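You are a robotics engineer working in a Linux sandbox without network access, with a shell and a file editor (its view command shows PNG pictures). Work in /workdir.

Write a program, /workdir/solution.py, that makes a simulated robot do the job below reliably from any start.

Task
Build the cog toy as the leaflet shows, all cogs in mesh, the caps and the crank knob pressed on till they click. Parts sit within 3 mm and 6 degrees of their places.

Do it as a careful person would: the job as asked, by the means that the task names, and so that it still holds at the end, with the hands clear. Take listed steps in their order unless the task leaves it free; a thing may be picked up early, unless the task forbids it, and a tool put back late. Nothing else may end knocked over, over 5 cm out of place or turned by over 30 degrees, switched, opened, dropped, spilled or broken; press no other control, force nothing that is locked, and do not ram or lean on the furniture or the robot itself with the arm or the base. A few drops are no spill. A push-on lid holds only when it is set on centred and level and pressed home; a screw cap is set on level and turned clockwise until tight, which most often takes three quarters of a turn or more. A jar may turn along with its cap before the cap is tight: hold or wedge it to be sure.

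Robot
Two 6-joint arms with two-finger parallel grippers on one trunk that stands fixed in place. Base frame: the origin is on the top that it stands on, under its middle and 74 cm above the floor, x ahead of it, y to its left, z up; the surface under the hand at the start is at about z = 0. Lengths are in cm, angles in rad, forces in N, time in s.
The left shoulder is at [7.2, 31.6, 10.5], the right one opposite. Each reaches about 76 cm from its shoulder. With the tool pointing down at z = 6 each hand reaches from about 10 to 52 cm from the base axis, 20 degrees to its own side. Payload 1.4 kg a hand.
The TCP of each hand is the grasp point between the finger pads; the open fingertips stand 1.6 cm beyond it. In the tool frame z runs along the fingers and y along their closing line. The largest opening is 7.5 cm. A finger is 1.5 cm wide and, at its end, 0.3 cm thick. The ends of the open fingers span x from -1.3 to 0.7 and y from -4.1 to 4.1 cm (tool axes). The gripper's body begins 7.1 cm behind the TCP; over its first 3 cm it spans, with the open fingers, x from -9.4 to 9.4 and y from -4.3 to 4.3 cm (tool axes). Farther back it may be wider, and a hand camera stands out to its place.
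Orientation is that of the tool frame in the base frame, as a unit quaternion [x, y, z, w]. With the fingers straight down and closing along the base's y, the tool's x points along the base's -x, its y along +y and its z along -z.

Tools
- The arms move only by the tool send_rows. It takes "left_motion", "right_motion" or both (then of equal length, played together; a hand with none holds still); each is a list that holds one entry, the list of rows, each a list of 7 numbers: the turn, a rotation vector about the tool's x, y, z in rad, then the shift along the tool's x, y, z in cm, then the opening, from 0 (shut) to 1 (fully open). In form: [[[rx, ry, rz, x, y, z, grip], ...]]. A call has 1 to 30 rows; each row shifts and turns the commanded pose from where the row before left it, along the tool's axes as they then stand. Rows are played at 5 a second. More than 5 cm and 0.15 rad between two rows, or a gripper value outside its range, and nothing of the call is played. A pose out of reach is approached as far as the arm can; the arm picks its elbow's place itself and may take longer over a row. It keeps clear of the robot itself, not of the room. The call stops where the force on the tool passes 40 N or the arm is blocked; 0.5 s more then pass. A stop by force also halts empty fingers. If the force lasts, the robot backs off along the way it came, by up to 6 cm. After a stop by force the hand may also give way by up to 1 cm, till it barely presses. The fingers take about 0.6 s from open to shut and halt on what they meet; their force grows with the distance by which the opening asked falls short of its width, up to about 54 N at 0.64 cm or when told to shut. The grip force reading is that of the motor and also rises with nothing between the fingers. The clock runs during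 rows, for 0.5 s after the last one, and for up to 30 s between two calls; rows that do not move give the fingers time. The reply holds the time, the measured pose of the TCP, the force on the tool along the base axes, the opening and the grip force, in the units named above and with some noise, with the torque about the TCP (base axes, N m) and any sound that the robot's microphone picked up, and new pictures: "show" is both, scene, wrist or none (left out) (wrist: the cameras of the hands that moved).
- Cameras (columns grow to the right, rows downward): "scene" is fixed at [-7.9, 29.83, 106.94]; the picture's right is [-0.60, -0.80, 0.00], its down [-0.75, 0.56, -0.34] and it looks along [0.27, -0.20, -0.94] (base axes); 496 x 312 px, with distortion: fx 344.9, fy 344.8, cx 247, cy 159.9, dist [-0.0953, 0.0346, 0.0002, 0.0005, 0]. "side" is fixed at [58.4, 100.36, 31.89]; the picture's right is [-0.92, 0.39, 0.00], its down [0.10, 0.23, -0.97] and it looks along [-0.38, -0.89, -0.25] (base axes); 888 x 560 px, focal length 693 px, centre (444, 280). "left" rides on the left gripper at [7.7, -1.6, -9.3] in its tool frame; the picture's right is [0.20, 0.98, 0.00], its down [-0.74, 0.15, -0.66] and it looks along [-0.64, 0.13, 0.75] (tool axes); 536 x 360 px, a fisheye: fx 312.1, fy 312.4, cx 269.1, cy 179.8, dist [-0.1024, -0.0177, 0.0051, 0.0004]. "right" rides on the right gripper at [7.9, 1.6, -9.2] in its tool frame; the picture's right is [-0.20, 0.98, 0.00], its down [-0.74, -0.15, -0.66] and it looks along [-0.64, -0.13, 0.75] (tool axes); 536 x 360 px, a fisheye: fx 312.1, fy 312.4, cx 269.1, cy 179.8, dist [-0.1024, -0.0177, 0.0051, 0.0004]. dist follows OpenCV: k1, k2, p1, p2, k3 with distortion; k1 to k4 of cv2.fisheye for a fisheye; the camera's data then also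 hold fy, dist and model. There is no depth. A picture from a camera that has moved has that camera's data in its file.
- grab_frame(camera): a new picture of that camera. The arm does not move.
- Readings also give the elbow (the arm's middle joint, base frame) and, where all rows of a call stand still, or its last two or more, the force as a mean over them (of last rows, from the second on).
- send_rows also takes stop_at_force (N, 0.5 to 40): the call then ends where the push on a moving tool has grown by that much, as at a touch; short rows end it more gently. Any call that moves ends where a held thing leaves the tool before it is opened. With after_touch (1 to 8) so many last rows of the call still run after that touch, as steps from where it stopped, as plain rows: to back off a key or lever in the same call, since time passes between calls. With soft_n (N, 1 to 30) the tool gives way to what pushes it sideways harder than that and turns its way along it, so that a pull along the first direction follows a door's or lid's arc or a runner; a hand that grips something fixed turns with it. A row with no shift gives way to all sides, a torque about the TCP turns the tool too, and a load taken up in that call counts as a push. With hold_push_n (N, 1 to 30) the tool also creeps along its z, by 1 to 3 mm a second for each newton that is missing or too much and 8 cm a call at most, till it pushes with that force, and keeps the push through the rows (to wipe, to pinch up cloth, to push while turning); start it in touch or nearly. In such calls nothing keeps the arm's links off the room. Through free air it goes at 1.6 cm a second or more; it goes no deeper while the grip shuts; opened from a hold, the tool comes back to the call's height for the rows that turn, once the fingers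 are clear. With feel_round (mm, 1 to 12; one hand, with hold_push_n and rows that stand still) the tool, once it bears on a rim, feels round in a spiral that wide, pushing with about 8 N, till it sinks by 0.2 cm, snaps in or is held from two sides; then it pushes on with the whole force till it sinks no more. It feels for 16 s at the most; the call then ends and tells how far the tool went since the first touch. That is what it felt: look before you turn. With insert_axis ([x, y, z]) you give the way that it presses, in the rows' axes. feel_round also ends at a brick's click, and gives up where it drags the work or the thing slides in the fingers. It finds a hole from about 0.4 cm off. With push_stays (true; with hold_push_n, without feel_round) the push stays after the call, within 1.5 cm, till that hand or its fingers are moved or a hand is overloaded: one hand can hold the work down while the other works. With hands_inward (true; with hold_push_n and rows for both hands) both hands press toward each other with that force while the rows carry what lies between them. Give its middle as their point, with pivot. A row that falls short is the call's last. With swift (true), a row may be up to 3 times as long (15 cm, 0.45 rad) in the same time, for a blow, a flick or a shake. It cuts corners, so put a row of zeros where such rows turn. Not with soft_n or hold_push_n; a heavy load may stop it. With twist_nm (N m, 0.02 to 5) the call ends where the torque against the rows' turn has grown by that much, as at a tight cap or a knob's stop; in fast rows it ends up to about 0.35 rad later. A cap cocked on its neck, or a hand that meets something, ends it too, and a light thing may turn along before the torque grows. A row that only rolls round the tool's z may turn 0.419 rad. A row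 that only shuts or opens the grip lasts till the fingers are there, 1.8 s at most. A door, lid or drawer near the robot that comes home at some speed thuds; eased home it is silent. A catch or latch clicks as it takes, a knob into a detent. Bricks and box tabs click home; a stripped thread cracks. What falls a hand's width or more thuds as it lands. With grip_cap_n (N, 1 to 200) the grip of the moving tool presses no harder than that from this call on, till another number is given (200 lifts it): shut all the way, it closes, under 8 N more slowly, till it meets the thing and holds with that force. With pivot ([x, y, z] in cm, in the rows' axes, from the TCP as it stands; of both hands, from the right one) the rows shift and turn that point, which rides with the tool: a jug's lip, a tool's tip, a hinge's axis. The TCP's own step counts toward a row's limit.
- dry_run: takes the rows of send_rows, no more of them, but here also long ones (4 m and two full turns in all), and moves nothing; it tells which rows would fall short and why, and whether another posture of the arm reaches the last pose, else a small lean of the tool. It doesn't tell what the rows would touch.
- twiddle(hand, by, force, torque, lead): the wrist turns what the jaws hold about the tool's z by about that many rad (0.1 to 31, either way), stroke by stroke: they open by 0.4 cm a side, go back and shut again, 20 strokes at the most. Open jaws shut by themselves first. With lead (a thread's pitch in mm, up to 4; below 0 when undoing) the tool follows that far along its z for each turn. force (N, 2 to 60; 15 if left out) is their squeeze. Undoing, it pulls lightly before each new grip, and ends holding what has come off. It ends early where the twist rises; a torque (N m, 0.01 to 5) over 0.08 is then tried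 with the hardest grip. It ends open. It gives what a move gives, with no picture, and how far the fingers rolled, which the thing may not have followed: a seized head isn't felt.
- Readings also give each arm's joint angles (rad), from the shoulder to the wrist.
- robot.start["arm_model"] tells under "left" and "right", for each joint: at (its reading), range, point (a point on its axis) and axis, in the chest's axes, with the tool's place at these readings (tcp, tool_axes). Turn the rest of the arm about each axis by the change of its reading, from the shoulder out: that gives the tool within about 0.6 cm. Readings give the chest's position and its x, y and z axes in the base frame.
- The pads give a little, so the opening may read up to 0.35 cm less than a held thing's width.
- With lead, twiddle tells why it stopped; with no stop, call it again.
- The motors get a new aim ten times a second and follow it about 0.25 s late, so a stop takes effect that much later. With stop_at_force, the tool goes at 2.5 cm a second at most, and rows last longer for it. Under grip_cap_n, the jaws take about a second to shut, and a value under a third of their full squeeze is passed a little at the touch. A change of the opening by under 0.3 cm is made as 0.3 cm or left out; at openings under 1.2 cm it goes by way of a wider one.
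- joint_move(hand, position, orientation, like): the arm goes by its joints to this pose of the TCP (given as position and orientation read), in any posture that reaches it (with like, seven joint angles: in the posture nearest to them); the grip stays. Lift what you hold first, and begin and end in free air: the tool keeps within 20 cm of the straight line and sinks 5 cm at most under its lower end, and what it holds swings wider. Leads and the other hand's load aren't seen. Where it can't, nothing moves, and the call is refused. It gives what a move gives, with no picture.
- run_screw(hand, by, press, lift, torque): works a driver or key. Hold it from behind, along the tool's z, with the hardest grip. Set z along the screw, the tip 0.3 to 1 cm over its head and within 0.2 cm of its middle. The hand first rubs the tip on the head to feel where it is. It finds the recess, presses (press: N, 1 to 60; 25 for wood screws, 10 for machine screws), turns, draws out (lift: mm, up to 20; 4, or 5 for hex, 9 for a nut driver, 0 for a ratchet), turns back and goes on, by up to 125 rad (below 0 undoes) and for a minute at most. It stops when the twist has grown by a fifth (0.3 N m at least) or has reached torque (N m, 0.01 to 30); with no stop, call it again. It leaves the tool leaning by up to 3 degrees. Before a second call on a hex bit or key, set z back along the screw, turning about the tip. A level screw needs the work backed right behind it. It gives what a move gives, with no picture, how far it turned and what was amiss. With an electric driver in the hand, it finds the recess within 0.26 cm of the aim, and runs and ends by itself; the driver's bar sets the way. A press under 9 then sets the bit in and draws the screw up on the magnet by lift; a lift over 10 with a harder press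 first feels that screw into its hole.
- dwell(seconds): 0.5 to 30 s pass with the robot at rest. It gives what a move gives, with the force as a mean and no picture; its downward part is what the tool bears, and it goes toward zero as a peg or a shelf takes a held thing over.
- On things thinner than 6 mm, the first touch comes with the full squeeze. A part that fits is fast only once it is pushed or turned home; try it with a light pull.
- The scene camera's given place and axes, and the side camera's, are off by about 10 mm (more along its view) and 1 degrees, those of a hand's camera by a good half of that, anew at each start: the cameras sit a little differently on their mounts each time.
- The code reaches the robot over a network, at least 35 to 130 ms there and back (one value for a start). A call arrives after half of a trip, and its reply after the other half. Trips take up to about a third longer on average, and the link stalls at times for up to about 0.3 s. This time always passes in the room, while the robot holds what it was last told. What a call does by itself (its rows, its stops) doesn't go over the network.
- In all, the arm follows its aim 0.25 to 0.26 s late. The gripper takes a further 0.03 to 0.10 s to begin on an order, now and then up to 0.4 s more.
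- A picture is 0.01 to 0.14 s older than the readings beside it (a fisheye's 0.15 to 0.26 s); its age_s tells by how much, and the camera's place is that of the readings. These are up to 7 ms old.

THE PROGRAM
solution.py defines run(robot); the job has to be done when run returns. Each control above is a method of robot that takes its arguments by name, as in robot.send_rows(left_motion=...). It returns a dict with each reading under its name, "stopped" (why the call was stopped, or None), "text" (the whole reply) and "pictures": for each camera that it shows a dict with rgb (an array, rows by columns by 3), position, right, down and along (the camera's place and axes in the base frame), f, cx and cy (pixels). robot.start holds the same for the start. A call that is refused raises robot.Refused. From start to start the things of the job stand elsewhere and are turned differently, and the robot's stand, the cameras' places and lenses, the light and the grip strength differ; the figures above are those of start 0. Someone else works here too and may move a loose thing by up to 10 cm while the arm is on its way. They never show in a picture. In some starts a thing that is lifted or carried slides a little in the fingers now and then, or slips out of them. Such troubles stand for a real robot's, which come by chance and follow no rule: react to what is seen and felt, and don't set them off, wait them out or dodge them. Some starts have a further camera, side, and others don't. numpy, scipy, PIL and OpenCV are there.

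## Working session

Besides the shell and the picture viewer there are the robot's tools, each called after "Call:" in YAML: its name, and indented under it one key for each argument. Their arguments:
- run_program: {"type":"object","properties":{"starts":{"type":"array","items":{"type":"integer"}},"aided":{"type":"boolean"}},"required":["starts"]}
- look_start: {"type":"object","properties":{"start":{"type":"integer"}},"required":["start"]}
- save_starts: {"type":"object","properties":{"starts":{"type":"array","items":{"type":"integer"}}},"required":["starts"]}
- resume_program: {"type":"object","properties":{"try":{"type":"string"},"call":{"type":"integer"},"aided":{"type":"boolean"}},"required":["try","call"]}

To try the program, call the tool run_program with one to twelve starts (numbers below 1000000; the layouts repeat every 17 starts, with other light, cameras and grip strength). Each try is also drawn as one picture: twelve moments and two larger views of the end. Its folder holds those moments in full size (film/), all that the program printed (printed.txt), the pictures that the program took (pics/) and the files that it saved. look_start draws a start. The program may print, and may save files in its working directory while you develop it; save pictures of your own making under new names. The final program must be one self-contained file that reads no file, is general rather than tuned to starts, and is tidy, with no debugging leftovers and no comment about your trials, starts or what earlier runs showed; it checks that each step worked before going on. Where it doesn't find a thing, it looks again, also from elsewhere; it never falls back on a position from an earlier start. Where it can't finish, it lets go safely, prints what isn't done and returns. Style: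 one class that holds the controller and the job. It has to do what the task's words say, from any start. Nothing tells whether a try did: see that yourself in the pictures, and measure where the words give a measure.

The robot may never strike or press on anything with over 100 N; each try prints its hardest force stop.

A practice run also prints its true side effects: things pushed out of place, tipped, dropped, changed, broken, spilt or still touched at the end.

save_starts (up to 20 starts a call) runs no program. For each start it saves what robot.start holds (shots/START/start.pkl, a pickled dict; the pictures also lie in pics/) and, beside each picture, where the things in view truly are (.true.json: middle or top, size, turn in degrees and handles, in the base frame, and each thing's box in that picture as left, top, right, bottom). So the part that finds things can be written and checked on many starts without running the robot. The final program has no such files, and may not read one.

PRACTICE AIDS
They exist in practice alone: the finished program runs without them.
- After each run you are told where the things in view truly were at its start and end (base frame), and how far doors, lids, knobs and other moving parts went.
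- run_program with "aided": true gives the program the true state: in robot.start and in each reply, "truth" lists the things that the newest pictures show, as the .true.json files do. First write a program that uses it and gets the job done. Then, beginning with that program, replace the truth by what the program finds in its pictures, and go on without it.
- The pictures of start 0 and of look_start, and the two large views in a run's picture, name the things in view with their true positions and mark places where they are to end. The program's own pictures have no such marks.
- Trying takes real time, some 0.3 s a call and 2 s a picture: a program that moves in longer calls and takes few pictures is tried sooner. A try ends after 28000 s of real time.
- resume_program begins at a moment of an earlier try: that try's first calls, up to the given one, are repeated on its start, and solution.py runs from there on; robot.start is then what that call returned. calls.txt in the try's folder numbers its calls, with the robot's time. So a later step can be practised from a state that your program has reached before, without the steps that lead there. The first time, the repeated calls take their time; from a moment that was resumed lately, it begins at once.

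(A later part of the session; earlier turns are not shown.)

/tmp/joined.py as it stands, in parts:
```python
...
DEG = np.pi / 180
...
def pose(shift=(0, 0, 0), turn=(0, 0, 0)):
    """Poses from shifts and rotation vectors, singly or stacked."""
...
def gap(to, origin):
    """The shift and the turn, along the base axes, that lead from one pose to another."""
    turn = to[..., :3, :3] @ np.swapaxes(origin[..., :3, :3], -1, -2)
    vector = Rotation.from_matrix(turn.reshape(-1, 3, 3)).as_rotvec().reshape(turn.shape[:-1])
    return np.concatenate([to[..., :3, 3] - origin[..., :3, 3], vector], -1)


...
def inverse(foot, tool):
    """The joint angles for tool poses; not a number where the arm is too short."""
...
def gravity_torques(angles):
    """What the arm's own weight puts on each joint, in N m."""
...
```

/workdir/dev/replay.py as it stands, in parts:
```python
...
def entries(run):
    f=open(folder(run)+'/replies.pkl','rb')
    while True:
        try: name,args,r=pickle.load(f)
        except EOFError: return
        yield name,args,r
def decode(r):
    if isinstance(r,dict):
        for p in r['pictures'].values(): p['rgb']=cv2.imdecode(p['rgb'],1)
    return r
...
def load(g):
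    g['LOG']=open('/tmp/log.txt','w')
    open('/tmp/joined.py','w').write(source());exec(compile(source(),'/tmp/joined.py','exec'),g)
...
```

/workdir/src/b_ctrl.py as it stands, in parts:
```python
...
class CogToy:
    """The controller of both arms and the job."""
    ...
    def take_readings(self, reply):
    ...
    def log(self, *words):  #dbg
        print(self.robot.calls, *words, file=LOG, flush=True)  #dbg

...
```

View /workdir/start0/pics/000_scene.png

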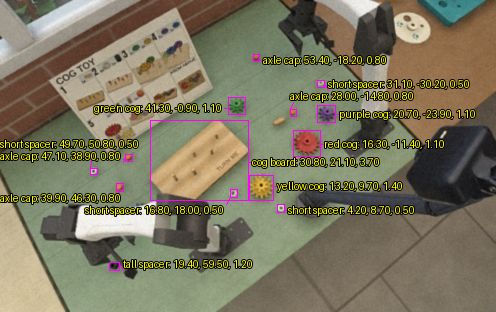

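View /workdir/start0/pics/000_side.png

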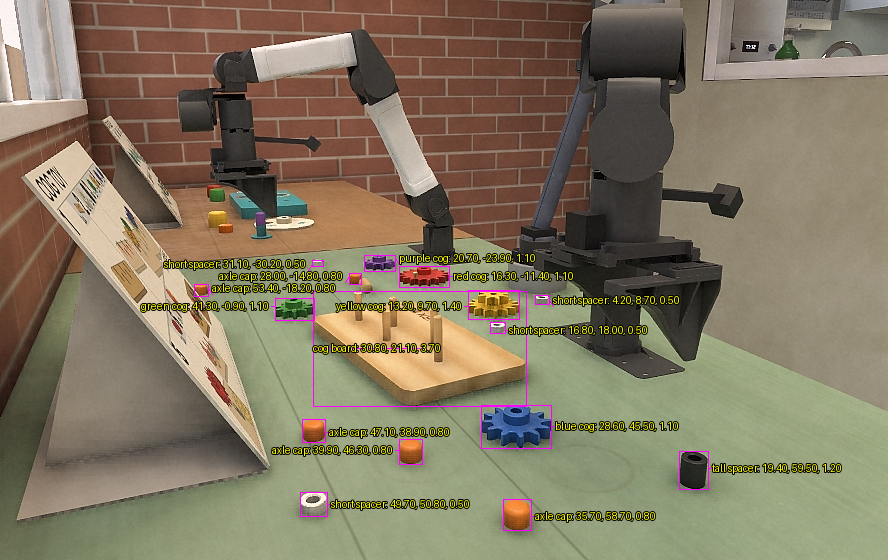

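```bash
cd /workdir; cut -c1-220 runs/008_start9/log.txt | sed -n '24,75p'; echo ...; grep -n -A32 "===== cap 0" runs/008_start9/log.txt | cut -c1-220 | tail -20; cat runs/008_start9/printed.txt | tail -5; tail -5 runs/008_start9/calls.txt
```

```text
22 ===== short spacer 1 [('left', np.float64(0.3), np.float64(10.0)), ('left', np.float64(0.4), np.float64(0.0)), ('right', np.float64(0.3), np.float64(0.0)), ('right', np.float64(0.1), np.float64(0.0))]
22 travel right [ 20.93 -43.11   5.22] [3.62 3.62 3.62 3.62 3.62 3.62]
23 hover 0.82195944 [-0.26  0.17  0.19 -0.   -0.   -0.  ] [0.02 0.03 0.07]
23   recal [ 0.07 -0.07 -0.03] z 0.16256981950738073
24   glide [-0.36  0.15 -2.49] miss [-0.05  0.03 -0.04] [-0.17 -0.06 -0.2 ] F [ 1.3 -0.2  1.6] op 4.0  
25   glide [ 0.05 -0.03 -0.56] miss [-0.06 -0.01  0.  ] [ 0.16  0.18 -0.19] F [-0.5 -0.3 -0.4] op 4.0  
26   glide [ 0.06  0.01 -0.4 ] miss [ 0.01 -0.09 -0.01] [ 0.07 -0.03 -0.08] F [ 0.7 -0.5  0.7] op 4.0  
27   glide [-0.01  0.09  0.01] miss [-0.01 -0.06 -0.06] [ 0.07 -0.03 -0.16] F [-1.5  1.  -0.5] op 4.0  
28 gripped 1.94 56.2 [1.  0.3 0.7]
29   glide [0.  0.  3.2] miss [-0.18  0.16 -0.28] [0.29 0.38 0.02] F [-1.4  0.2 -0.6] op 1.94  
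29 travel right [26.42 -1.23  9.45] [1.29 1.3  1.3  1.3  1.3  1.3 ]
30 held 0.69583243 42 [-0.12 -0.05  0.01 -0.    0.01 -0.  ] [0.04 0.02 0.06 0.01 0.01 0.  ]
30 board 0.9189648 282 [ 0.23 -0.09 -0.04 -0.    0.   -0.  ] [0.01 0.01 0.02 0.   0.   0.  ]
31   glide [-0.05  0.08 -0.63] miss [ 0.04 -0.02  0.04] [-0.44  0.08 -0.18] F [-0.1  0.2  0.2] op 1.94  
32   glide [-0.04  0.02 -0.04] miss [-0.   -0.03 -0.11] [-0.03  0.04  0.32] F [0.5 0.7 0.9] op 1.94  
33   glide [0.   0.03 0.11] miss [ 0.04 -0.03 -0.1 ] [-0.03  0.04  0.32] F [ 0.1  0.  -0.5] op 1.94  
34   glide [-0.04  0.03  0.1 ] miss [-0.06  0.02 -0.11] [0.1  0.25 0.05] F [0.5 0.2 0.6] op 1.94  
35   glide [ 0.06 -0.02  0.11] miss [-0.03  0.05  0.07] [0.14 0.04 0.13] F [-0.1  0.  -0.2] op 1.94  
36   glide [ 0.03 -0.05 -0.07] miss [-0.03  0.07  0.07] [0.15 0.03 0.05] F [-0.8  0.6 -0.7] op 1.94  
37   glide [ 0.03 -0.07 -0.07] miss [0.01 0.08 0.08] [ 0.2  -0.07  0.05] F [-0.6  0.8  0.7] op 1.94  
38 held 0.77272725 44 [-0.09 -0.09  0.   -0.    0.02 -0.  ] [0.04 0.02 0.06 0.01 0.01 0.  ]
38 board 0.92010564 269 [-0.01  0.01 -0.02  0.    0.    0.  ] [0.01 0.01 0.02 0.   0.   0.  ]
39   glide [-0.05 -0.02 -0.49] miss [ 0.09 -0.01 -0.03] [-0.19  0.02 -0.4 ] F [-0.1 -0.1  0.7] op 1.94  
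40   glide [-0.09  0.01  0.03] miss [ 0.06 -0.15 -0.07] [-0.38 -0.1  -0.35] F [-0.2  1.1  0. ] op 1.94  
41   glide [-0.06  0.15  0.07] miss [ 0.05 -0.08 -0.02] [-0.08 -0.2  -0.25] F [-0.2  0.4 -0.2] op 1.94  
42   glide [-0.05  0.08  0.02] miss [ 0.01 -0.04 -0.01] [-0.12  0.01 -0.15] F [-0.6 -2.  -0.9] op 1.94  
43   glide [-0.01  0.04  0.01] miss [-0.04  0.08 -0.  ] [ 0.19 -0.08  0.4 ] F [ 0.4  0.3 -0.5] op 1.94  
44   glide [ 0.04 -0.08  0.  ] miss [-0.06  0.07  0.03] [0.22 0.08 0.36] F [1.  1.1 0.4] op 1.94  
45   glide [ 0.06 -0.07 -0.03] miss [-0.08 -0.03  0.01] [-0.    0.24  0.18] F [-0.2  0.4 -0.2] op 1.94  
46   glide [ 0.08  0.03 -0.71] miss [-0.02  0.04  0.43] [ 0.25 -0.16 -0.08] F [ 1.  -0.5  1.2] op 1.94  
48   glide [ 0.02 -0.03 -1.43] miss [-0.04 -0.04 -0.05] [-0.25  0.1  -0.11] F [0.6 0.7 0.3] op 1.94  
51   glide [-0.02 -0.05  2.88] miss [-0.02 -0.01 -0.44] [-0.34  0.43  0.05] F [-0.1 -0.4 -0.5] op 3.04  
52 ===== short spacer 2 [('left', np.float64(0.4), np.float64(10.0)), ('left', np.float64(0.4), np.float64(10.0)), ('right', np.float64(0.3), np.float64(0.0))]
52 travel right [ 5.75 13.03  5.22] [  0.41   3.49   1.14   3.62   3.62 -46.56]
53 hover 0.78583026 [ 0.43  0.17  0.16  0.    0.   -0.  ] [0.03 0.03 0.07]
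53   recal [-0.1  -0.02 -0.1 ] z 0.060877818002383205
54   glide [ 0.13  0.18 -2.7 ] miss [-0.08  0.23  0.26] [0.49 0.04 0.  ] F [-0.3  1.   0.5] op 4.04  
55   glide [ 0.08 -0.23 -0.86] miss [-0.05 -0.17 -0.28] [-0.26 -0.09  0.25] F [ 0.3 -0.3 -0.3] op 4.04  
56   glide [ 0.05  0.17 -0.12] miss [-0.05 -0.05  0.16] [-0.26 -0.09  0.16] F [ 0.4 -0.6 -0.1] op 4.04  
57   glide [ 0.05  0.05 -0.16] miss [-0.07  0.12  0.06] [ 0.12 -0.08  0.16] F [0.1 0.7 0.1] op 4.04  
58   glide [ 0.07 -0.12 -0.06] miss [-0.04  0.05 -0.02] [-0.   -0.05  0.16] F [0.5 0.5 0.7] op 4.04  
59 gripped 1.96 55.8 [ 0.4 -0.6 -0.5]
60   glide [0.  0.  3.2] miss [-0.01 -0.03 -0.5 ] [-0.39 -0.02  0.06] F [-0.5 -0.2 -0.7] op 1.96  
60 travel right [31.25 -5.    8.89] [ -0.29   1.29   1.29   1.29 -46.71 -46.71]
61 held 0.6973803 45 [-0.13 -0.02  0.01  0.    0.    0.  ] [0.04 0.02 0.06 0.01 0.01 0.  ]
61 board 0.92083067 327 [ 0.07 -0.15 -0.15 -0.01  0.01 -0.  ] [0.01 0.01 0.01 0.   0.   0.  ]
62   glide [-0.14 -0.27 -0.81] miss [-0.12  0.02 -0.06] [ 0.01  0.23 -0.09] F [1.6 1.6 0.6] op 1.96  
63   glide [ 0.12 -0.02  0.06] miss [-0.13 -0.   -0.07] [-0.03  0.33 -0.12] F [0.  0.8 0.1] op 1.96  
64   glide [0.13 0.   0.07] miss [-0.03  0.09 -0.01] [ 0.25 -0.04 -0.12] F [ 0.1  0.2 -0.8] op 1.96  
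65   glide [ 0.03 -0.09  0.01] miss [ 0.03 -0.01 -0.01] [-0.08 -0.42 -0.12] F [-0.1  0.4  0.1] op 1.96  
66 held 0.7100538 44 [-0.14 -0.03 -0.01  0.   -0.    0.  ] [0.04 0.02 0.06 0.01 0.01 0.  ]
66 board 0.9258142 316 [ 0.01  0.07  0.01  0.   -0.    0.  ] [0.01 0.01 0.01 0.   0.   0.  ]
...
251-232 travel left [28.88  4.41 10.69] [0.25 1.3  0.8  1.3  1.3  1.3 ]
252-233 held 0.94736844 19 [ 0.02 -0.06  0.09 -0.    0.   -0.  ] [0.05 0.02 0.06 0.01 0.02 0.  ]
253-233 board 0.8030054 334 [ 0.11  0.05 -0.08  0.    0.    0.  ] [0.01 0.01 0.02 0.   0.   0.  ]
254-234   glide [ 0.11  0.03 -0.92] miss [ 0.11 -0.22  0.2 ] [-0.13 -0.58  0.15] F [-1.5  1.4 -0.6] op 1.96  
255-235   glide [-0.11  0.22 -0.2 ] miss [ 0.02 -0.07 -0.05] [-0.03 -0.04  0.03] F [-0.4  0.4  0.9] op 1.96  
256-236   glide [-0.02  0.07  0.05] miss [-0.05  0.01 -0.13] [0.1  0.06 0.06] F [-0.2  0.   0.6] op 1.96  
257-237   glide [ 0.05 -0.01  0.13] miss [-0.04  0.06 -0.12] [0.21 0.2  0.06] F [-0.4  0.7  0.1] op 1.96  
258-238   glide [ 0.04 -0.06  0.12] miss [ 0.04 -0.    0.04] [ 0.04 -0.03  0.06] F [-1.1  0.2  0.2] op 1.96  
259-239 held 0.94736844 19 [ 0.06 -0.05  0.08 -0.   -0.   -0.  ] [0.05 0.02 0.06 0.01 0.02 0.  ]
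260-239 board 0.780882 319 [0.08 0.06 0.   0.   0.   0.01] [0.01 0.01 0.02 0.   0.   0.  ]
261-240   glide [ 0.05  0.06 -0.45] miss [-0.01 -0.07  0.21] [-0.13 -0.3  -0.23] F [ 0.5 -0.4 -0.5] op 1.96  
262-241   glide [ 0.01  0.07 -0.21] miss [-0.04 -0.02 -0.  ] [-0.04 -0.17 -0.23] F [ 0.7 -0.2  0.9] op 1.96  
263-242   glide [0.04 0.02 0.  ] miss [-0.07  0.09 -0.15] [0.28 0.58 0.08] F [-0.1  1.4  0.2] op 1.96  
264-243   glide [ 0.07 -0.09  0.15] miss [ 0.1  -0.04 -0.18] [-0.07  0.18 -0.01] F [ 1.9 -1.1  0.7] op 1.96  
265-244   glide [-0.1   0.04  0.18] miss [ 0.04 -0.01 -0.09] [-0.16  0.16 -0.06] F [-1.   0.4  0.4] op 1.96  
266-245   glide [-0.04  0.01  0.09] miss [-0.09  0.11 -0.03] [ 0.25  0.29 -0.03] F [ 0.4  0.3 -0.4] op 1.96  
267-246   glide [ 0.09 -0.11  0.03] miss [ 0.12 -0.1   0.23] [-0.5  -0.52 -0.14] F [1.5 0.2 0.4] op 1.96  
268-247   glide [-0.12  0.1  -0.93] miss [-0.02  0.12  0.25] [-0.21 -0.25  0.33] F [-1.3  0.6  0.3] op 1.96  
269-249   glide [ 0.03 -0.06 -0.94] miss [-0.   -0.05  0.33] [-0.22 -0.25  0.28] F [1.2 0.  4. ] op 1.96  
270-252   glide [-0.06  0.07  2.3 ] miss [-0.07  0.06 -0.5 ] [ 0.45  0.64 -0.01] F [-1.6  1.2 -0.5] op 3.04  
280 351.5 s send_rows
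281 352.9 s send_rows
282 353.9 s send_rows
283 354.6 s send_rows
284 358.7 s send_rows
```

```bash
cd /workdir/dev; python -c "
from replay import *
E=list(entries('008_start9'))
n,a,r=E[100]
print(n,a); print({k:v for k,v in r.items() if k!='pictures'})
import os
fs=sorted(glob.glob('/workdir/runs/008_start9/pics/*.png'))
t=[os.path.getmtime(f) for f in fs]
print(len(fs), np.diff(t)[:80])
"; ls /workdir/runs/008_start9/pics | head; ls /workdir/runs/008_start9/film
```

```text
send_rows {'left_motion': [[[0.0, 0.0, 0.0, 0.0, 0.0, 0.0, 0.0]]], 'show': 'wrist'}
{'stopped': None, 'text': "time: 147.6\nleft_position: [28.67, -7.89, 7.39]\nleft_orientation: [0.492, 0.868, -0.032, 0.061]\nleft_force: [-0.1, 0.5, -0.1]\nleft_mean force: [-0.33, 0.09, -0.06]\nleft_moment: [-0.03, 0.0, -0.04]\nleft_opening: 1.92\nleft_grasp_force: 56.0\nleft_joint angles: [1.033, 0.754, 0.0, 0.976, 1.276, 1.574, 0.0]\nleft_elbow: [16.31, 12.8, 29.8]\nright_position: [20.04, -42.96, 14.04]\nright_orientation: [0.367, 0.929, -0.024, 0.03]\nright_force: [1.3, -0.8, 1.0]\nright_mean force: [0.29, 0.11, -0.2]\nright_moment: [0.05, 0.0, 0.0]\nright_opening: 2.96\nright_grasp_force: 0.0\nright_joint angles: [-0.728, -0.206, 0.0, 1.939, 1.337, 1.595, 0.023]\nright_elbow: [3.51, -27.69, 36.28]\nleft joints allow a turn about the tool's z of: [2.094, -2.094]\nchest position: [-0.0, 0.01, 10.49]\nchest axes: [[1.0, 0.0, 0.0], [0.0, 1.0, 0.0], [0.0, 0.0, 1.0]]", 'time': 147.6, 'left_position': [28.67, -7.89, 7.39], 'left_orientation': [0.492, 0.868, -0.032, 0.061], 'left_force': [-0.1, 0.5, -0.1], 'left_mean force': [-0.33, 0.09, -0.06], 'left_moment': [-0.03, 0.0, -0.04], 'left_opening': 1.92, 'left_grasp_force': 56.0, 'left_joint angles': [1.033, 0.754, 0.0, 0.976, 1.276, 1.574, 0.0], 'left_elbow': [16.31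, 12.8, 29.8], 'right_position': [20.04, -42.96, 14.04], 'right_orientation': [0.367, 0.929, -0.024, 0.03], 'right_force': [1.3, -0.8, 1.0], 'right_mean force': [0.29, 0.11, -0.2], 'right_moment': [0.05, 0.0, 0.0], 'right_opening': 2.96, 'right_grasp_force': 0.0, 'right_joint angles': [-0.728, -0.206, 0.0, 1.939, 1.337, 1.595, 0.023], 'right_elbow': [3.51, -27.69, 36.28], "left joints allow a turn about the tool's z of": [2.094, -2.094], 'chest position': [-0.0, 0.01, 10.49], 'chest axes': [[1.0, 0.0, 0.0], [0.0, 1.0, 0.0], [0.0, 0.0, 1.0]]}
80 [0. 0. 0. 0. 0. 0. 0. 0. 0. 0. 0. 0. 0. 0. 0. 0. 0. 0. 0. 0. 0. 0. 0. 0. 0. 0. 0. 0. 0. 0. 0. 0. 0. 0. 0. 0. 0. 0. 0. 0. 0. 0. 0. 0. 0. 0. 0. 0. 0. 0. 0. 0. 0. 0. 0. 0. 0. 0. 0. 0. 0. 0. 0. 0. 0. 0.
 0. 0. 0. 0. 0. 0. 0. 0. 0. 0. 0. 0. 0.]
000_left.json
000_left.png
000_right.json
000_right.png
000_scene.json
000_scene.png
000_side.json
000_side.png
001_left.json
001_left.png
00_0s.png
01_26s.png
02_46s.png
03_73s.png
04_89s.png
05_113s.png
06_137s.png
07_170s.png
08_199s.png
09_248s.png
10_291s.png
11_359s.png
```

```bash
cd /workdir; cat > solution.py <<'EOF'
import numpy as np
from scipy.spatial.transform import Rotation
def run(robot):
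    r = robot.start
    print(list(r.keys()))
    R = Rotation.from_quat(r['left_orientation']).as_matrix()
    down = R.T @ [0, 0, -1.]
    print(r['left_position'], down)
    def show(tag, r):
        print(tag, r['left_position'], r['left_force'], r['left_opening'], r['stopped'], [(k, v) for k, v in r.items() if not k.startswith(('left', 'right', 'chest')) and k not in ('text', 'pictures', 'time', 'stopped', 'truth')], [(t['name'], t['centre']) for t in r.get('truth', []) if 'cap' in t['name'] and t['centre'][2] > 7])
    for i in range(10):
        r = robot.send_rows(left_motion=[[[0, 0, 0, *(down * .3), 0], [0] * 7]], show='wrist' if i in (0, 9) else 'none')
        show(i, r)
        if r['stopped']: break
    r = robot.send_rows(left_motion=[[[0, 0, 0, *(-down * .5), 0]] * 5 + [[0] * 7]], show='none'); show('back', r)
    r = robot.send_rows(left_motion=[[[0, 0, 0, 0, 0, 0, .5]]], show='none'); show('open', r)
    r = robot.send_rows(left_motion=[[[0, 0, 0, *(-down * 1), .5]] * 4], show='wrist'); show('up', r)
EOF
```

```text
(no output)
```

Call:
resume_program:
  try: "008_start9"
  call: 249
  aided: true

```text
start 9: the program ran to its end; ended at 331 s after 13 calls; force stops 0; side effects: none; picture: runs/009_start9/film.png
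truly, at the start (base frame, cm): cog board middle [27.5, -3.9, 3.7], turned -87.0 degrees; red cog middle [32.7, -39.2, 1.1], turned 104.0 degrees; tall spacer middle [16.7, 33.6, 1.2], turned -10.0 degrees; yellow cog middle [37.9, 39.1, 1.4], turned 72.0 degrees; short spacer middle [4.5, 13.2, 0.5], turned -36.0 degrees; green cog middle [9.9, -13.4, 1.1], turned -93.0 degrees; short spacer middle [16.6, 23.3, 0.5], turned 51.0 degrees; blue cog middle [52.0, 31.0, 1.1], turned 118.0 degrees; short spacer middle [41.8, 4.5, 0.5], turned 29.0 degrees; purple cog middle [36.4, -24.4, 1.1], turned -158.0 degrees; short spacer middle [21.3, -42.8, 0.5], turned -12.0 degrees; axle cap middle [27.3, 16.6, 0.8], turned 179.0 degrees; axle cap middle [34.9, 14.6, 0.8], turned -74.0 degrees; axle cap middle [42.9, -6.9, 0.8], turned -154.0 degrees; axle cap middle [41.0, -15.9, 0.8], turned 56.0 degrees; axle cap middle [11.7, -21.1, 0.8], turned 131.0 degrees
truly, at the end (base frame, cm): cog board middle [27.5, -3.9, 3.7], turned -87.0 degrees; red cog middle [27.9, 5.0, 5.5], turned -162.0 degrees; tall spacer middle [27.9, 4.9, 3.2], turned -122.0 degrees; yellow cog middle [37.9, 39.1, 1.4], turned 72.0 degrees; short spacer middle [30.4, -4.4, 2.5], turned -140.0 degrees; green cog middle [30.4, -4.4, 4.0], turned -150.0 degrees; short spacer middle [28.8, -16.1, 2.5], turned -53.0 degrees; blue cog middle [52.0, 31.0, 1.1], turned 118.0 degrees; short spacer middle [27.4, -9.1, 2.5], turned 3.0 degrees; purple cog middle [36.4, -24.4, 1.1], turned -158.0 degrees; short spacer middle [25.6, -0.6, 2.5], turned 94.0 degrees; axle cap middle [27.9, 5.0, 7.4], turned -148.0 degrees; axle cap middle [34.9, 14.6, 0.8], turned -74.0 degrees; axle cap middle [42.9, -6.9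, 0.8], turned -154.0 degrees; axle cap middle [41.0, -15.9, 0.8], turned 56.0 degrees; axle cap middle [11.7, -21.1, 0.8], turned 131.0 degrees
['stopped', 'text', 'time', 'left_position', 'left_orientation', 'left_force', 'left_moment', 'left_opening', 'left_grasp_force', 'left_joint angles', 'left_elbow', 'right_position', 'right_orientation', 'right_force', 'right_moment', 'right_opening', 'right_grasp_force', 'right_joint angles', 'right_elbow', "left joints allow a turn about the tool's z of", 'chest position', 'chest axes', 'truth', 'pictures', 'arm_model']
[28.39, 5.89, 8.48] [-0.05814528 -0.04799204  0.9971539 ]
0 [28.42, 5.92, 8.47] [0.5, 0.3, 4.8] 1.96 None [] [('axle cap', [27.9, 5.0, 7.5])]
1 [28.39, 5.88, 8.46] [2.3, 0.2, 6.6] 1.96 None [] [('axle cap', [27.8, 5.0, 7.5])]
2 [28.44, 5.85, 8.33] [1.1, 0.9, 7.4] 1.96 None [('heard', 'snap')] [('axle cap', [27.9, 5.0, 7.4])]
3 [28.43, 5.85, 8.32] [0.7, -0.8, 7.8] 1.96 None [] [('axle cap', [27.9, 5.0, 7.4])]
4 [28.45, 5.87, 8.31] [1.6, -0.1, 10.2] 1.96 None [] [('axle cap', [27.9, 5.0, 7.4])]
5 [28.41, 5.85, 8.29] [1.8, -0.4, 12.8] 1.96 None [] [('axle cap', [27.9, 5.0, 7.4])]
6 [28.41, 5.85, 8.28] [1.8, 0.8, 14.7] 1.96 None [] [('axle cap', [27.9, 5.0, 7.4])]
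7 [28.4, 5.86, 8.27] [2.0, 1.1, 15.3] 1.96 None [] [('axle cap', [27.9, 5.0, 7.4])]
8 [28.39, 5.86, 8.25] [2.8, 0.5, 17.2] 1.96 None [] [('axle cap', [27.9, 5.0, 7.4])]
9 [28.38, 5.88, 8.23] [2.2, 0.9, 17.2] 1.96 None [] [('axle cap', [27.9, 5.0, 7.4])]
back [28.41, 5.86, 8.31] [-1.1, 1.2, 4.6] 1.96 None [] [('axle cap', [27.9, 5.0, 7.4])]
open [28.43, 5.81, 7.91] [-0.4, 0.2, 0.1] 3.76 None [] [('axle cap', [27.9, 5.0, 7.4])]
up [28.24, 5.98, 11.18] [-1.0, 1.6, -1.4] 3.76 None [] [('axle cap', [27.9, 5.0, 7.4])]
```

```bash
cd /workdir/dev; cat > t_cmd.py <<'EOF'
from replay import *
load(globals())
E=list(entries('008_start9'))
start=decode(E[0][2])
job=CogToy(Record(start=start))
cmd={h.name:h.reading.copy() for h in job.hands}
D=[]
for i,(n,a,r) in enumerate(E[1:],1):
    old={h.name:h.angles for h in job.hands}
    job.take_readings(r)
    for h in job.hands:
        rows=a.get(h.name+'_motion')
        if not rows: continue
        qs=[inverse(h.foot,cmd[h.name])]
        still=0
        for row in rows[0]:
            cmd[h.name]=cmd[h.name]@pose(row[3:6],row[:3]); qs.append(inverse(h.foot,cmd[h.name]))
            still=still+1 if not any(row[:6]) else 0
        e=(qs[-1]-inverse(h.foot,h.reading))/DEG
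        D.append((i,h.index,e,(qs[-1]-qs[0])/DEG,(h.angles-old[h.name])/DEG,still,gravity_torques(h.angles),gap(cmd[h.name],h.reading)[:3],len(rows[0]),r['stopped']))
for d in D[:12]+D[22:62]+D[-60:-30]:
    print(d[0],'LR'[d[1]],'e',d[2],'dcmd',d[3].round(1),'dq',d[4].round(1),d[5],d[7])
pickle.dump(D,open('cmd.pkl','wb'))
EOF
python t_cmd.py | cut -c1-190
```

```text
1 L e [-0.04  0.15 -0.48  0.3  -0.12 -0.56] dcmd [ 78.9 -34.3  34.4  -1.4  -0.2 -41.3] dq [ 78.7 -34.4  34.7  -1.5  -0.2 -40.7] 2 [0.03 0.09 0.15]
2 L e [-0.41 -0.14 -0.05  0.01 -0.11 -0.25] dcmd [-38.7  -8.6   6.   -7.3   1.5   0.7] dq [-38.2  -8.3   5.6  -7.    1.5   0.3] 2 [ 0.08 -0.1   0.06]
3 L e [-0.26 -0.2  -0.14  0.22  0.11 -0.14] dcmd [-19.   -9.8   7.4  -7.7   2.1   1.2] dq [-19.   -9.7   7.5  -7.9   2.1   1.2] 2 [-0.02 -0.15  0.13]
4 L e [ 0.25 -0.18  0.18  0.15 -0.16 -0.14] dcmd [-29.9  -0.1  -0.1   0.2   0.2   0. ] dq [-30.6  -0.2  -0.5   0.3   0.3   0. ] 2 [-0.08  0.14 -0.06]
5 L e [-0.32 -0.38  0.12 -0.35 -0.25 -0.42] dcmd [-11.5   8.8  -4.8  -3.8  -0.8  -1.9] dq [-10.7   8.9  -4.6  -3.4  -0.6  -1.5] 2 [ 0.04 -0.11  0.1 ]
6 L e [-0.12  0.11  0.05  0.32 -0.17 -0.25] dcmd [-19.8  14.  -12.4  17.7  -3.3 -29. ] dq [-20.1  13.6 -12.5  17.1  -3.5 -29.2] 2 [-0.11  0.08 -0.07]
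7 L e [-0.45 -0.11  0.08  0.1  -0.14  0.14] dcmd [ -8.2  -4.1   4.    1.2  -0.2 111.9] dq [ -7.8  -3.9   4.    1.4  -0.1 111.5] 2 [-0.11 -0.03  0.01]
8 L e [-0.24 -0.45  0.3   0.23 -0.1   0.19] dcmd [-3.7 -4.3  3.3  0.6 -0.1 27. ] dq [-4.  -4.   3.2  0.4 -0.2 26.9] 2 [-0.17  0.14  0.03]
9 L e [ 0.45  0.64 -0.66 -0.06  0.27 -0.04] dcmd [ 14.9  12.3 -10.9  -1.5   0.1 -25.3] dq [ 14.4  11.2  -9.9  -1.2  -0.2 -24.9] 2 [ 0.3 -0.1 -0. ]
10 L e [ 0.47  0.07  0.11 -0.3   0.09  0.42] dcmd [ 35.9 -25.9  20.8 -14.5  -3.8  -4.4] dq [ 35.9 -25.2  20.  -14.2  -3.6  -4.8] 2 [ 0.08  0.16 -0.05]
11 L e [ 1.    0.57 -1.01  0.65  0.21  1.18] dcmd [ 29.9  14.  -10.1  15.6   3.8  29.7] dq [29.3 13.3 -8.9 14.6  3.7 28.9] 2 [-0.01  0.36  0.25]
12 R e [-0.22  0.22 -0.36  0.15  0.01  0.45] dcmd [-78.8 -35.1  35.5  -2.4   0.1  41.2] dq [-78.7 -35.3  35.8  -2.5   0.1  40.8] 2 [-0.03 -0.13  0.08]
23 R e [-0.26  0.14  0.47 -0.41  0.11  0.33] dcmd [-10.9  11.   11.8 -21.    1.5  71.9] dq [-10.6  10.9  11.5 -20.8   1.4  71.7] 2 [-0.14 -0.01 -0.24]
24 R e [-0.26  0.44  0.15 -0.23  0.02  0.14] dcmd [-0.4  1.3  4.8 -6.1  0.1  0.2] dq [-0.4  1.1  5.1 -6.2  0.2  0.3] 0 [-0.1  -0.03 -0.2 ]
25 R e [-0.11  0.29  0.26 -0.43  0.05  0.13] dcmd [-0.   0.8  0.6 -1.3 -0.1 -0.2] dq [-0.2  0.9  0.5 -1.2 -0.1 -0.2] 0 [-0.04 -0.02 -0.21]
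26 R e [ 0.1   0.12  0.42 -0.43  0.12  0.26] dcmd [ 0.1  0.3  0.7 -1.2  0.  -0. ] dq [ 0.   0.4  0.6 -1.2  0.   0. ] 0 [-0.06  0.07 -0.2 ]
27 R e [ 0.23 -0.03  0.43 -0.3   0.2   0.32] dcmd [ 0.2 -0.2  0.2 -0.   0.1  0.1] dq [ 0.1  0.   0.2 -0.1  0.   0. ] 0 [-0.07  0.12 -0.15]
28 R e [ 0.15  0.09  0.25 -0.26  0.2   0.24] dcmd [0. 0. 0. 0. 0. 0.] dq [0.  0.  0.1 0.  0.  0. ] 1 [-0.04  0.05 -0.13]
29 R e [ 0.03 -0.09 -0.37  0.07  0.17  0.22] dcmd [ 0.1 -2.9 -5.1  8.  -0.   0.1] dq [ 0.2 -2.9 -4.4  7.6  0.   0.2] 0 [ 0.13 -0.13  0.16]
30 R e [-0.07  0.51 -0.55  0.24 -0.01 -0.28] dcmd [ 96.2  32.  -50.3  17.8  -1.   -9.9] dq [ 96.4  31.5 -50.2  17.8  -0.7  -9.5] 2 [ 0.12  0.07 -0.08]
31 R e [ 0.01  0.08  0.14 -0.43 -0.21 -0.45] dcmd [ 0.  -0.4  1.9 -2.1 -0.4 -0.5] dq [-0.1  0.   1.3 -1.5 -0.2 -0.3] 0 [ 0.04  0.12 -0.13]
32 R e [ 0.08  0.09 -0.12 -0.22 -0.19 -0.14] dcmd [-0.  -0.4  0.7 -0.6 -0.2 -0.2] dq [-0.1 -0.3  0.8 -0.8 -0.2 -0.5] 0 [ 0.    0.17 -0.03]
33 R e [ 0.11  0.05 -0.28 -0.06 -0.17  0.22] dcmd [-0.   0.  -0.3  0.2  0.   0.3] dq [0. 0. 0. 0. 0. 0.] 0 [-0.03  0.2   0.07]
34 R e [ 0.13  0.02 -0.49  0.12  0.1   0.25] dcmd [ 0.  -0.  -0.2  0.2  0.   0.4] dq [ 0.  -0.1  0.   0.1 -0.3  0.3] 0 [0.03 0.18 0.18]
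35 R e [ 0.01  0.07 -0.41  0.08  0.17  0.33] dcmd [ 0.  -0.  -0.2  0.2  0.3  0.1] dq [ 0.1  0.1 -0.4  0.3  0.2  0. ] 0 [0.09 0.11 0.12]
36 R e [ 0.04  0.09 -0.26  0.    0.28  0.34] dcmd [-0.   0.1  0.1 -0.1  0.1  0.1] dq [-0.1  0.   0.  -0.1  0.   0. ] 0 [0.08 0.07 0.04]
37 R e [ 0.02  0.14 -0.11  0.02  0.34  0.36] dcmd [-0.   0.   0.2 -0.1  0.1  0. ] dq [ 0.  -0.1  0.   0.   0.   0. ] 0 [ 0.07 -0.   -0.04]
38 R e [ 0.08  0.07 -0.05 -0.08  0.39  0.43] dcmd [0. 0. 0. 0. 0. 0.] dq [-0.1  0.   0.   0.   0.   0. ] 1 [ 0.05  0.03 -0.03]
39 R e [ 0.07 -0.2   0.29 -0.31  0.27  0.13] dcmd [ 0.1 -0.4  1.7 -1.6  0.2  0.2] dq [ 0.2 -0.1  1.3 -1.4  0.4  0.5] 0 [ 0.02 -0.01 -0.01]
40 R e [ 0.1  -0.28  0.2  -0.39 -0.04 -0.09] dcmd [ 0.1 -0.3  0.3 -0.2 -0.1 -0.3] dq [ 0.1 -0.2  0.5 -0.2  0.1 -0.1] 0 [-0.01  0.11  0.06]
41 R e [ 0.16 -0.16 -0.03 -0.23 -0.24 -0.27] dcmd [ 0.1 -0.1 -0.1 -0.1 -0.3 -0.2] dq [ 0.  -0.2  0.  -0.1 -0.1 -0.1] 0 [-0.06  0.18  0.09]
42 R e [ 0.2  -0.2  -0.01 -0.32 -0.25 -0.38] dcmd [ 0.1  0.1 -0.2  0.2 -0.2 -0.2] dq [ 0.   0.1  0.   0.  -0.2  0. ] 0 [-0.06  0.22  0.1 ]
43 R e [ 0.07 -0.1  -0.14 -0.09 -0.2  -0.09] dcmd [ 0.  -0.   0.  -0.1 -0.1 -0.1] dq [ 0.2 -0.1  0.  -0.2  0.  -0.4] 0 [-0.02  0.14  0.1 ]
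44 R e [ 0.11 -0.   -0.19  0.01  0.    0.18] dcmd [-0.1  0.1 -0.1  0.2  0.   0.3] dq [-0.2  0.   0.   0.1 -0.2  0. ] 0 [-0.03  0.12  0.07]
45 R e [ 0.03  0.05 -0.27 -0.09  0.2   0.35] dcmd [-0.1  0.1 -0.1  0.1  0.2  0.3] dq [0.1 0.  0.  0.2 0.  0. ] 0 [0.1  0.12 0.07]
46 R e [-0.01  0.37  0.27 -0.68  0.2   0.18] dcmd [-0.   0.2  1.3 -1.6  0.2  0.2] dq [ 0.   0.   0.6 -0.8  0.1  0.4] 0 [ 0.12  0.09 -0.36]
47 R e [-0.    0.39  0.24 -0.67  0.2   0.18] dcmd [0. 0. 0. 0. 0. 0.] dq [0. 0. 0. 0. 0. 0.] 1 [ 0.12  0.1  -0.36]
48 R e [ 0.04  0.27  0.25 -0.82  0.1   0.04] dcmd [-0.   0.6  2.4 -2.7  0.  -0.1] dq [-0.1  0.6  2.6 -2.8  0.2  0. ] 0 [ 0.11  0.17 -0.31]
49 R e [ 0.05  0.29  0.22 -0.81  0.1   0.05] dcmd [0. 0. 0. 0. 0. 0.] dq [0. 0. 0. 0. 0. 0.] 1 [ 0.11  0.18 -0.31]
50 R e [-0.03  0.29 -0.03 -0.25 -0.05  0.07] dcmd [0. 0. 0. 0. 0. 0.] dq [ 0.   0.   0.2 -0.5  0.1  0. ] 1 [ 0.05  0.08 -0.18]
51 R e [ 0.13 -0.25 -0.34  0.07  0.16  0.22] dcmd [-0.1 -0.6 -5.6  6.3 -0.2 -0.1] dq [-0.2  0.  -5.3  6.  -0.3 -0.3] 0 [0.02 0.13 0.27]
52 R e [ 0.07 -0.22 -0.36  0.13  0.    0.16] dcmd [0. 0. 0. 0. 0. 0.] dq [ 0.  -0.1  0.  -0.1  0.   0. ] 1 [0.01 0.12 0.27]
53 R e [ 0.28  0.59 -0.81  0.26  0.21 -0.  ] dcmd [ 40.1  15.4 -17.2   1.8   0.3 -48.9] dq [ 39.9  14.5 -16.8   1.6   0.2 -48.7] 2 [-0.17  0.18 -0.08]
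54 R e [ 0.34  0.56 -0.1   0.06  0.23 -0.09] dcmd [-0.2  1.1  4.2 -5.  -0.2 -0.7] dq [-0.2  1.3  3.4 -4.7 -0.2 -0.6] 0 [-0.18 -0.04 -0.35]
55 R e [ 0.14  0.65 -0.94  0.55  0.15  0.04] dcmd [-0.1  0.2  1.7 -1.4 -0.  -0.1] dq [ 0.1  0.   2.7 -2.   0.1 -0.2] 0 [-0.08  0.12 -0.06]
56 R e [ 0.04  0.55 -0.46 -0.11  0.07  0.08] dcmd [-0.1  0.2 -0.2 -0.3 -0.1  0.1] dq [ 0.   0.2 -0.5  0.1  0.   0.1] 0 [-0.03  0.18 -0.22]
57 R e [-0.08  0.4  -0.05 -0.26 -0.01  0.12] dcmd [-0.1 -0.1  0.5 -0.7 -0.1  0.1] dq [ 0.   0.2 -0.1 -0.2  0.   0. ] 0 [ 0.05  0.07 -0.28]
58 R e [-0.16  0.27  0.15 -0.32 -0.06  0.2 ] dcmd [-0.1 -0.2  0.4 -0.1 -0.1  0. ] dq [ 0.   0.   0.2 -0.1  0.   0. ] 0 [ 0.09  0.01 -0.27]
59 R e [-0.17  0.19  0.02 -0.26 -0.13 -0.18] dcmd [0. 0. 0. 0. 0. 0.] dq [-0.1  0.   0.2 -0.2  0.   0.3] 1 [ 0.09  0.08 -0.16]
60 R e [-0.14 -0.27 -0.36  0.22 -0.12 -0.15] dcmd [-0.1 -0.8 -6.   6.7 -0.  -0.1] dq [-0.1 -0.3 -5.6  6.4 -0.1 -0.1] 0 [0.07 0.09 0.34]
61 R e [ 0.13 -0.39  0.4  -0.28  0.13  0.67] dcmd [-49.9 -14.1  14.4   0.4  -0.3  53.8] dq [-50.1 -14.   13.7   0.7  -0.5  53.1] 2 [-0.1   0.03  0.07]
62 R e [ 0.   -0.37  0.19 -0.28  0.26  0.53] dcmd [-0.  -0.4  2.6 -1.9  0.5  0.7] dq [ 0.1 -0.4  2.6 -1.8  0.3  0.8] 0 [0.06 0.01 0.13]
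225 L e [-0.23  0.14  0.58 -0.38 -0.14 -0.47] dcmd [-0.1  1.5  4.1 -5.8 -0.2 -0.7] dq [-0.1  1.2  4.  -5.8 -0.1 -1.1] 0 [-0.22  0.01 -0.27]
226 L e [-0.13  0.04  0.42 -0.19 -0.   -0.09] dcmd [ 0.   1.   0.8 -1.3 -0.   0.4] dq [ 0.   1.   1.  -1.5 -0.2  0. ] 0 [-0.19  0.03 -0.16]
227 L e [-0.19 -0.08  0.62 -0.16 -0.06 -0.12] dcmd [ 0.1  0.2  0.4 -0.7  0.1  0.4] dq [ 0.1  0.3  0.2 -0.8  0.1  0.3] 0 [-0.3   0.07 -0.17]
228 L e [-0.19 -0.17  0.78 -0.12 -0.09  0.01] dcmd [-0.  -0.1  0.2  0.  -0.   0.1] dq [-0.1  0.   0.1  0.   0.   0. ] 0 [-0.38  0.14 -0.17]
229 L e [-0.22  0.11  0.58  0.28 -0.12  0.14] dcmd [-0.  -0.1  0.2  0.  -0.   0.1] dq [ 0.  -0.3  0.3 -0.3  0.   0. ] 0 [-0.45  0.18 -0.18]
230 L e [-0.17  0.31  0.47  0.5  -0.07  0.11] dcmd [-0.   0.3 -0.2  0.4 -0.   0.1] dq [0.  0.  0.  0.1 0.  0.1] 0 [-0.5   0.22 -0.2 ]
231 L e [-0.11  0.36  0.4   0.38 -0.    0.06] dcmd [0. 0. 0. 0. 0. 0.] dq [ 0.   0.   0.   0.1 -0.1  0.1] 1 [-0.42  0.18 -0.21]
232 L e [-0.23 -0.2  -0.54  0.58 -0.09 -0.21] dcmd [ 0.  -2.4 -4.8  7.2 -0.   0. ] dq [ 0.  -1.9 -3.9  7.1  0.   0.2] 0 [ 0.03 -0.12  0.31]
233 L e [-0.19  0.12 -0.15 -0.1  -0.   -0.22] dcmd [-12.5   9.6 -27.3  16.2   0.1 -43.9] dq [-12.5   9.3 -27.7  16.9   0.  -43.9] 2 [ 0.   -0.16 -0.02]
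234 L e [ 0.05  0.15  0.37 -0.17  0.29  0.19] dcmd [ 0.2  0.2  1.8 -2.   0.2  0.1] dq [ 0.1  0.2  1.4 -2.   0.  -0.2] 0 [-0.11  0.03 -0.2 ]
235 L e [ 0.03  0.07  0.37 -0.04  0.26  0.19] dcmd [ 0.3  0.   0.5 -0.   0.3  0.4] dq [0.2 0.1 0.4 0.  0.2 0.2] 0 [-0.15  0.06 -0.15]
236 L e [0.07 0.06 0.09 0.14 0.26 0.27] dcmd [ 0.1 -0.1  0.   0.1  0.   0.1] dq [ 0.1  0.   0.3 -0.1  0.1  0.1] 0 [-0.09  0.05 -0.03]
237 L e [ 0.05 -0.06 -0.05  0.12  0.29  0.3 ] dcmd [ 0.1 -0.  -0.3  0.2  0.   0.1] dq [0.  0.  0.  0.1 0.  0. ] 0 [-0.06 -0.01  0.08]
238 L e [ 0.03 -0.11  0.12  0.03  0.34  0.34] dcmd [-0.  -0.1 -0.1 -0.   0.   0. ] dq [ 0.   0.1 -0.5  0.2  0.   0. ] 0 [-0.1   0.    0.04]
239 L e [ 0.03 -0.11  0.14  0.01  0.34  0.34] dcmd [0. 0. 0. 0. 0. 0.] dq [0. 0. 0. 0. 0. 0.] 1 [-0.1   0.    0.03]
240 L e [ 0.18  0.1   0.39 -0.17  0.43  0.26] dcmd [ 0.2  0.1  0.9 -0.9  0.1 -0.1] dq [ 0.1 -0.1  0.6 -0.6  0.   0.1] 0 [-0.09  0.06 -0.18]
241 L e [0.29 0.24 0.22 0.01 0.51 0.15] dcmd [ 0.1  0.2  0.3 -0.1  0.1 -0.1] dq [ 0.   0.   0.5 -0.5  0.   0. ] 0 [-0.06  0.08 -0.17]
242 L e [ 0.17 -0.12  0.28 -0.26  0.33  0.13] dcmd [ 0.1  0.1 -0.2  0.2  0.1 -0.1] dq [ 0.2  0.5 -0.2  0.5  0.3 -0.1] 0 [-0.    0.01 -0.03]
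243 L e [ 0.05 -0.45  0.3  -0.08  0.18 -0.03] dcmd [-0.1 -0.4  0.1 -0.3 -0.2 -0. ] dq [ 0.  -0.1  0.1 -0.6 -0.1  0.2] 0 [-0.08  0.04  0.14]
244 L e [-0.08 -0.57  0.23  0.12 -0.06 -0.18] dcmd [-0.1 -0.3  0.   0.2 -0.2 -0.1] dq [ 0.  -0.1  0.   0.1  0.1 -0.1] 0 [-0.13  0.06  0.22]
245 L e [-0.08 -0.64  0.22 -0.15  0.   -0.23] dcmd [-0.1 -0.1 -0.1  0.2 -0.2 -0.2] dq [-0.1 -0.1  0.   0.4 -0.3 -0.1] 0 [-0.05 -0.03  0.25]
246 L e [-0.08 -0.3   0.34  0.07 -0.03 -0.37] dcmd [-0.  -0.1 -0.  -0.3 -0.  -0.1] dq [ 0.  -0.5 -0.1 -0.4  0.   0. ] 0 [-0.16  0.06  0.04]
247 L e [-0.26  0.29  0.11  0.01 -0.01 -0.11] dcmd [-0.   0.4  1.6 -1.3 -0.  -0.2] dq [ 0.1  0.   1.6 -1.2 -0.1 -0.4] 0 [-0.16 -0.07 -0.2 ]
248 L e [-0.1   0.21  0.2   0.01 -0.01 -0.08] dcmd [0. 0. 0. 0. 0. 0.] dq [-0.2  0.   0.  -0.1  0.   0. ] 1 [-0.12  0.02 -0.19]
249 L e [-0.07  0.57  0.49 -0.32 -0.01  0.24] dcmd [-0.1  0.7  1.2 -1.6  0.   0.2] dq [ 0.   0.4  1.  -1.2  0.   0. ] 0 [-0.12  0.07 -0.5 ]
250 L e [-0.07  0.57  0.49 -0.32 -0.01  0.24] dcmd [0. 0. 0. 0. 0. 0.] dq [0. 0. 0. 0. 0. 0.] 1 [-0.12  0.07 -0.5 ]
251 L e [-0.12  0.09  0.59 -0.19 -0.09 -0.27] dcmd [0. 0. 0. 0. 0. 0.] dq [ 0.   0.4 -0.1 -0.2  0.   0.4] 1 [-0.18  0.08 -0.28]
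252 L e [-0.2  -0.5   0.18  0.09 -0.19 -0.28] dcmd [-0.  -0.5 -4.6  5.1 -0.1 -0. ] dq [ 0.1  0.1 -4.1  4.8  0.1 -0.1] 0 [-0.13  0.02  0.2 ]
253 L e [-0.16 -0.46  0.15  0.15 -0.11 -0.23] dcmd [0. 0. 0. 0. 0. 0.] dq [-0.1 -0.1  0.  -0.1  0.   0.1] 1 [-0.14  0.03  0.2 ]
254 L e [ 0.52  0.11 -0.27  0.21  0.19  0.6 ] dcmd [ 86.3 -33.6  27.1   1.   -0.8  57.8] dq [ 85.8 -34.   27.5   1.   -1.1  57.1] 0 [-0.09  0.12  0.08]
```

```bash
cd /workdir; cat > solution.py <<'EOF'
import numpy as np, os
from scipy.spatial.transform import Rotation
def run(robot):
    r = robot.start
    print(os.path.exists('/workdir/runs/008_start9/log.txt'), os.getcwd(), os.cpu_count())
    R = Rotation.from_quat(r['left_orientation']).as_matrix()
    p0 = np.array(r['left_position'])
    def go(v, n, still=1, **k):
        return robot.send_rows(left_motion=[[[0, 0, 0, *(R.T @ v / n), 0]] * n + [[0] * 7] * still], show='none', **k)
    def show(tag, r):
        print(tag, np.round(np.array(r['left_position']) - p0, 2), r['left_force'], r['stopped'], [(k, v) for k, v in r.items() if not k.startswith(('left', 'right', 'chest')) and k not in ('text', 'pictures', 'time', 'stopped', 'truth')])
    go(np.array([0, 0, 1.9]), 3)
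    for d in [(.2, 0), (-.2, 0), (0, .2), (0, -.2), (.35, 0), (-.35, 0), (0, .35), (0, -.35)]:
        d = np.array([*d, 0])
        r = go(d + (0, 0, -.3), 1); a = np.round(np.array(r['left_position']) - p0, 2)
        r = go(np.array([0, 0, -1.5]), 6); show(f'{d} {a}', r)
        go(np.array([0, 0, 1.8]), 3); go(-d, 1)
    d = np.array([.3, .25, 0])
    r = go(d + (0, 0, -.3), 1); r = go(np.array([0, 0, -1.3]), 6); show('touch', r)
    t = r['time']
    r = robot.send_rows(left_motion=[[[0] * 7] * 5], hold_push_n=16, feel_round=6, insert_axis=list(R.T @ [0, 0, -1.]), show='none'); show('feel', r); print(r['time'] - t)
    r = robot.send_rows(left_motion=[[[0] * 7] * 2], show='none'); show('still', r)
    r = robot.send_rows(left_motion=[[[0] * 6 + [.5]] * 2], show='none'); show('open', r)
    r = robot.send_rows(left_motion=[[[0, 0, 0, 0, 0, -1, .5]] * 4], show='none'); show('up', r)
EOF
```

```text
(no output)
```

Call:
resume_program:
  try: "008_start9"
  call: 249
  aided: true

```text
start 9: the program ran to its end; ended at 371 s after 39 calls; force stops 0; side effects: none; picture: runs/010_start9/film.png
truly, at the start (base frame, cm): cog board middle [27.5, -3.9, 3.7], turned -87.0 degrees; red cog middle [32.7, -39.2, 1.1], turned 104.0 degrees; tall spacer middle [16.7, 33.6, 1.2], turned -10.0 degrees; yellow cog middle [37.9, 39.1, 1.4], turned 72.0 degrees; short spacer middle [4.5, 13.2, 0.5], turned -36.0 degrees; green cog middle [9.9, -13.4, 1.1], turned -93.0 degrees; short spacer middle [16.6, 23.3, 0.5], turned 51.0 degrees; blue cog middle [52.0, 31.0, 1.1], turned 118.0 degrees; short spacer middle [41.8, 4.5, 0.5], turned 29.0 degrees; purple cog middle [36.4, -24.4, 1.1], turned -158.0 degrees; short spacer middle [21.3, -42.8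, 0.5], turned -12.0 degrees; axle cap middle [27.3, 16.6, 0.8], turned 179.0 degrees; axle cap middle [34.9, 14.6, 0.8], turned -74.0 degrees; axle cap middle [42.9, -6.9, 0.8], turned -154.0 degrees; axle cap middle [41.0, -15.9, 0.8], turned 56.0 degrees; axle cap middle [11.7, -21.1, 0.8], turned 131.0 degrees
truly, at the end (base frame, cm): cog board middle [27.5, -3.9, 3.7], turned -87.0 degrees; red cog middle [27.9, 5.0, 5.5], turned -162.0 degrees; yellow cog middle [37.9, 39.1, 1.4], turned 72.0 degrees; green cog middle [30.4, -4.4, 4.0], turned -150.0 degrees; short spacer middle [28.8, -16.1, 2.5], turned -53.0 degrees; blue cog middle [52.0, 31.0, 1.1], turned 118.0 degrees; short spacer middle [27.4, -9.1, 2.5], turned 3.0 degrees; purple cog middle [36.4, -24.4, 1.1], turned -158.0 degrees; short spacer middle [25.6, -0.6, 2.5], turned 94.0 degrees; axle cap middle [27.9, 5.0, 7.4], turned -150.0 degrees; axle cap middle [34.9, 14.6, 0.8], turned -74.0 degrees; axle cap middle [42.9, -6.9, 0.8], turned -154.0 degrees; axle cap middle [41.0, -15.9, 0.8], turned 56.0 degrees; axle cap middle [11.7, -21.1, 0.8], turned 131.0 degrees; crank knob middle [42.3, -34.4, 0.9], turned 128.0 degrees; leaflet middle [62.4, -3.4, 13.3], turned -90.0 degrees
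True /workdir/runs/010_start9 2
[0.2 0.  0. ] [0.04 0.15 1.15] [0.14 0.01 0.04] [0.4, -0.4, 2.5] None []
[-0.2  0.   0. ] [-0.21  0.15  1.06] [-0.13  0.08  0.54] [0.5, -0.3, 1.4] None []
[0.  0.2 0. ] [-0.1   0.2   1.16] [-0.21  0.17  0.66] [1.8, 0.6, 7.2] None []
[ 0.  -0.2  0. ] [-0.16  0.01  1.19] [ 0.   -0.12  0.43] [0.8, 0.1, 2.5] None []
[0.35 0.   0.  ] [ 0.12 -0.04  1.28] [0.17 0.04 0.01] [-0.4, -0.2, 3.1] None []
[-0.35  0.    0.  ] [-0.36  0.14  1.05] [-0.5   0.15  0.65] [2.1, -0.3, 7.4] None []
[0.   0.35 0.  ] [-0.17  0.26  1.2 ] [-0.17  0.33  0.63] [0.8, 0.5, 5.5] None []
[ 0.   -0.35  0.  ] [-0.2  -0.11  1.18] [-0.1  -0.15  0.51] [1.6, 1.0, 5.1] None []
touch [0.13 0.11 0.01] [1.0, -1.4, 0.9] None []
feel [ 0.04  0.01 -0.11] [0.6, 0.0, -1.3] stopped in row 5 (left hand): it sank and bears again, or is held from two sides; the commanded pose is now the measured one [('the left tool went since the first touch', [-0.01, -0.01, -0.1]), ('heard', 'snap'), ('stopped in row 5 (left hand)', 'it sank and bears again, or is held from two sides; the commanded pose is now the measured one')]
3.3999999999999773
still [ 0.05  0.   -0.12] [0.4, 0.2, 0.8] None []
open [ 0.06  0.01 -0.12] [-0.2, 0.7, 0.5] None []
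up [ 0.19 -0.06  3.66] [-1.2, 0.6, -2.7] None []
```

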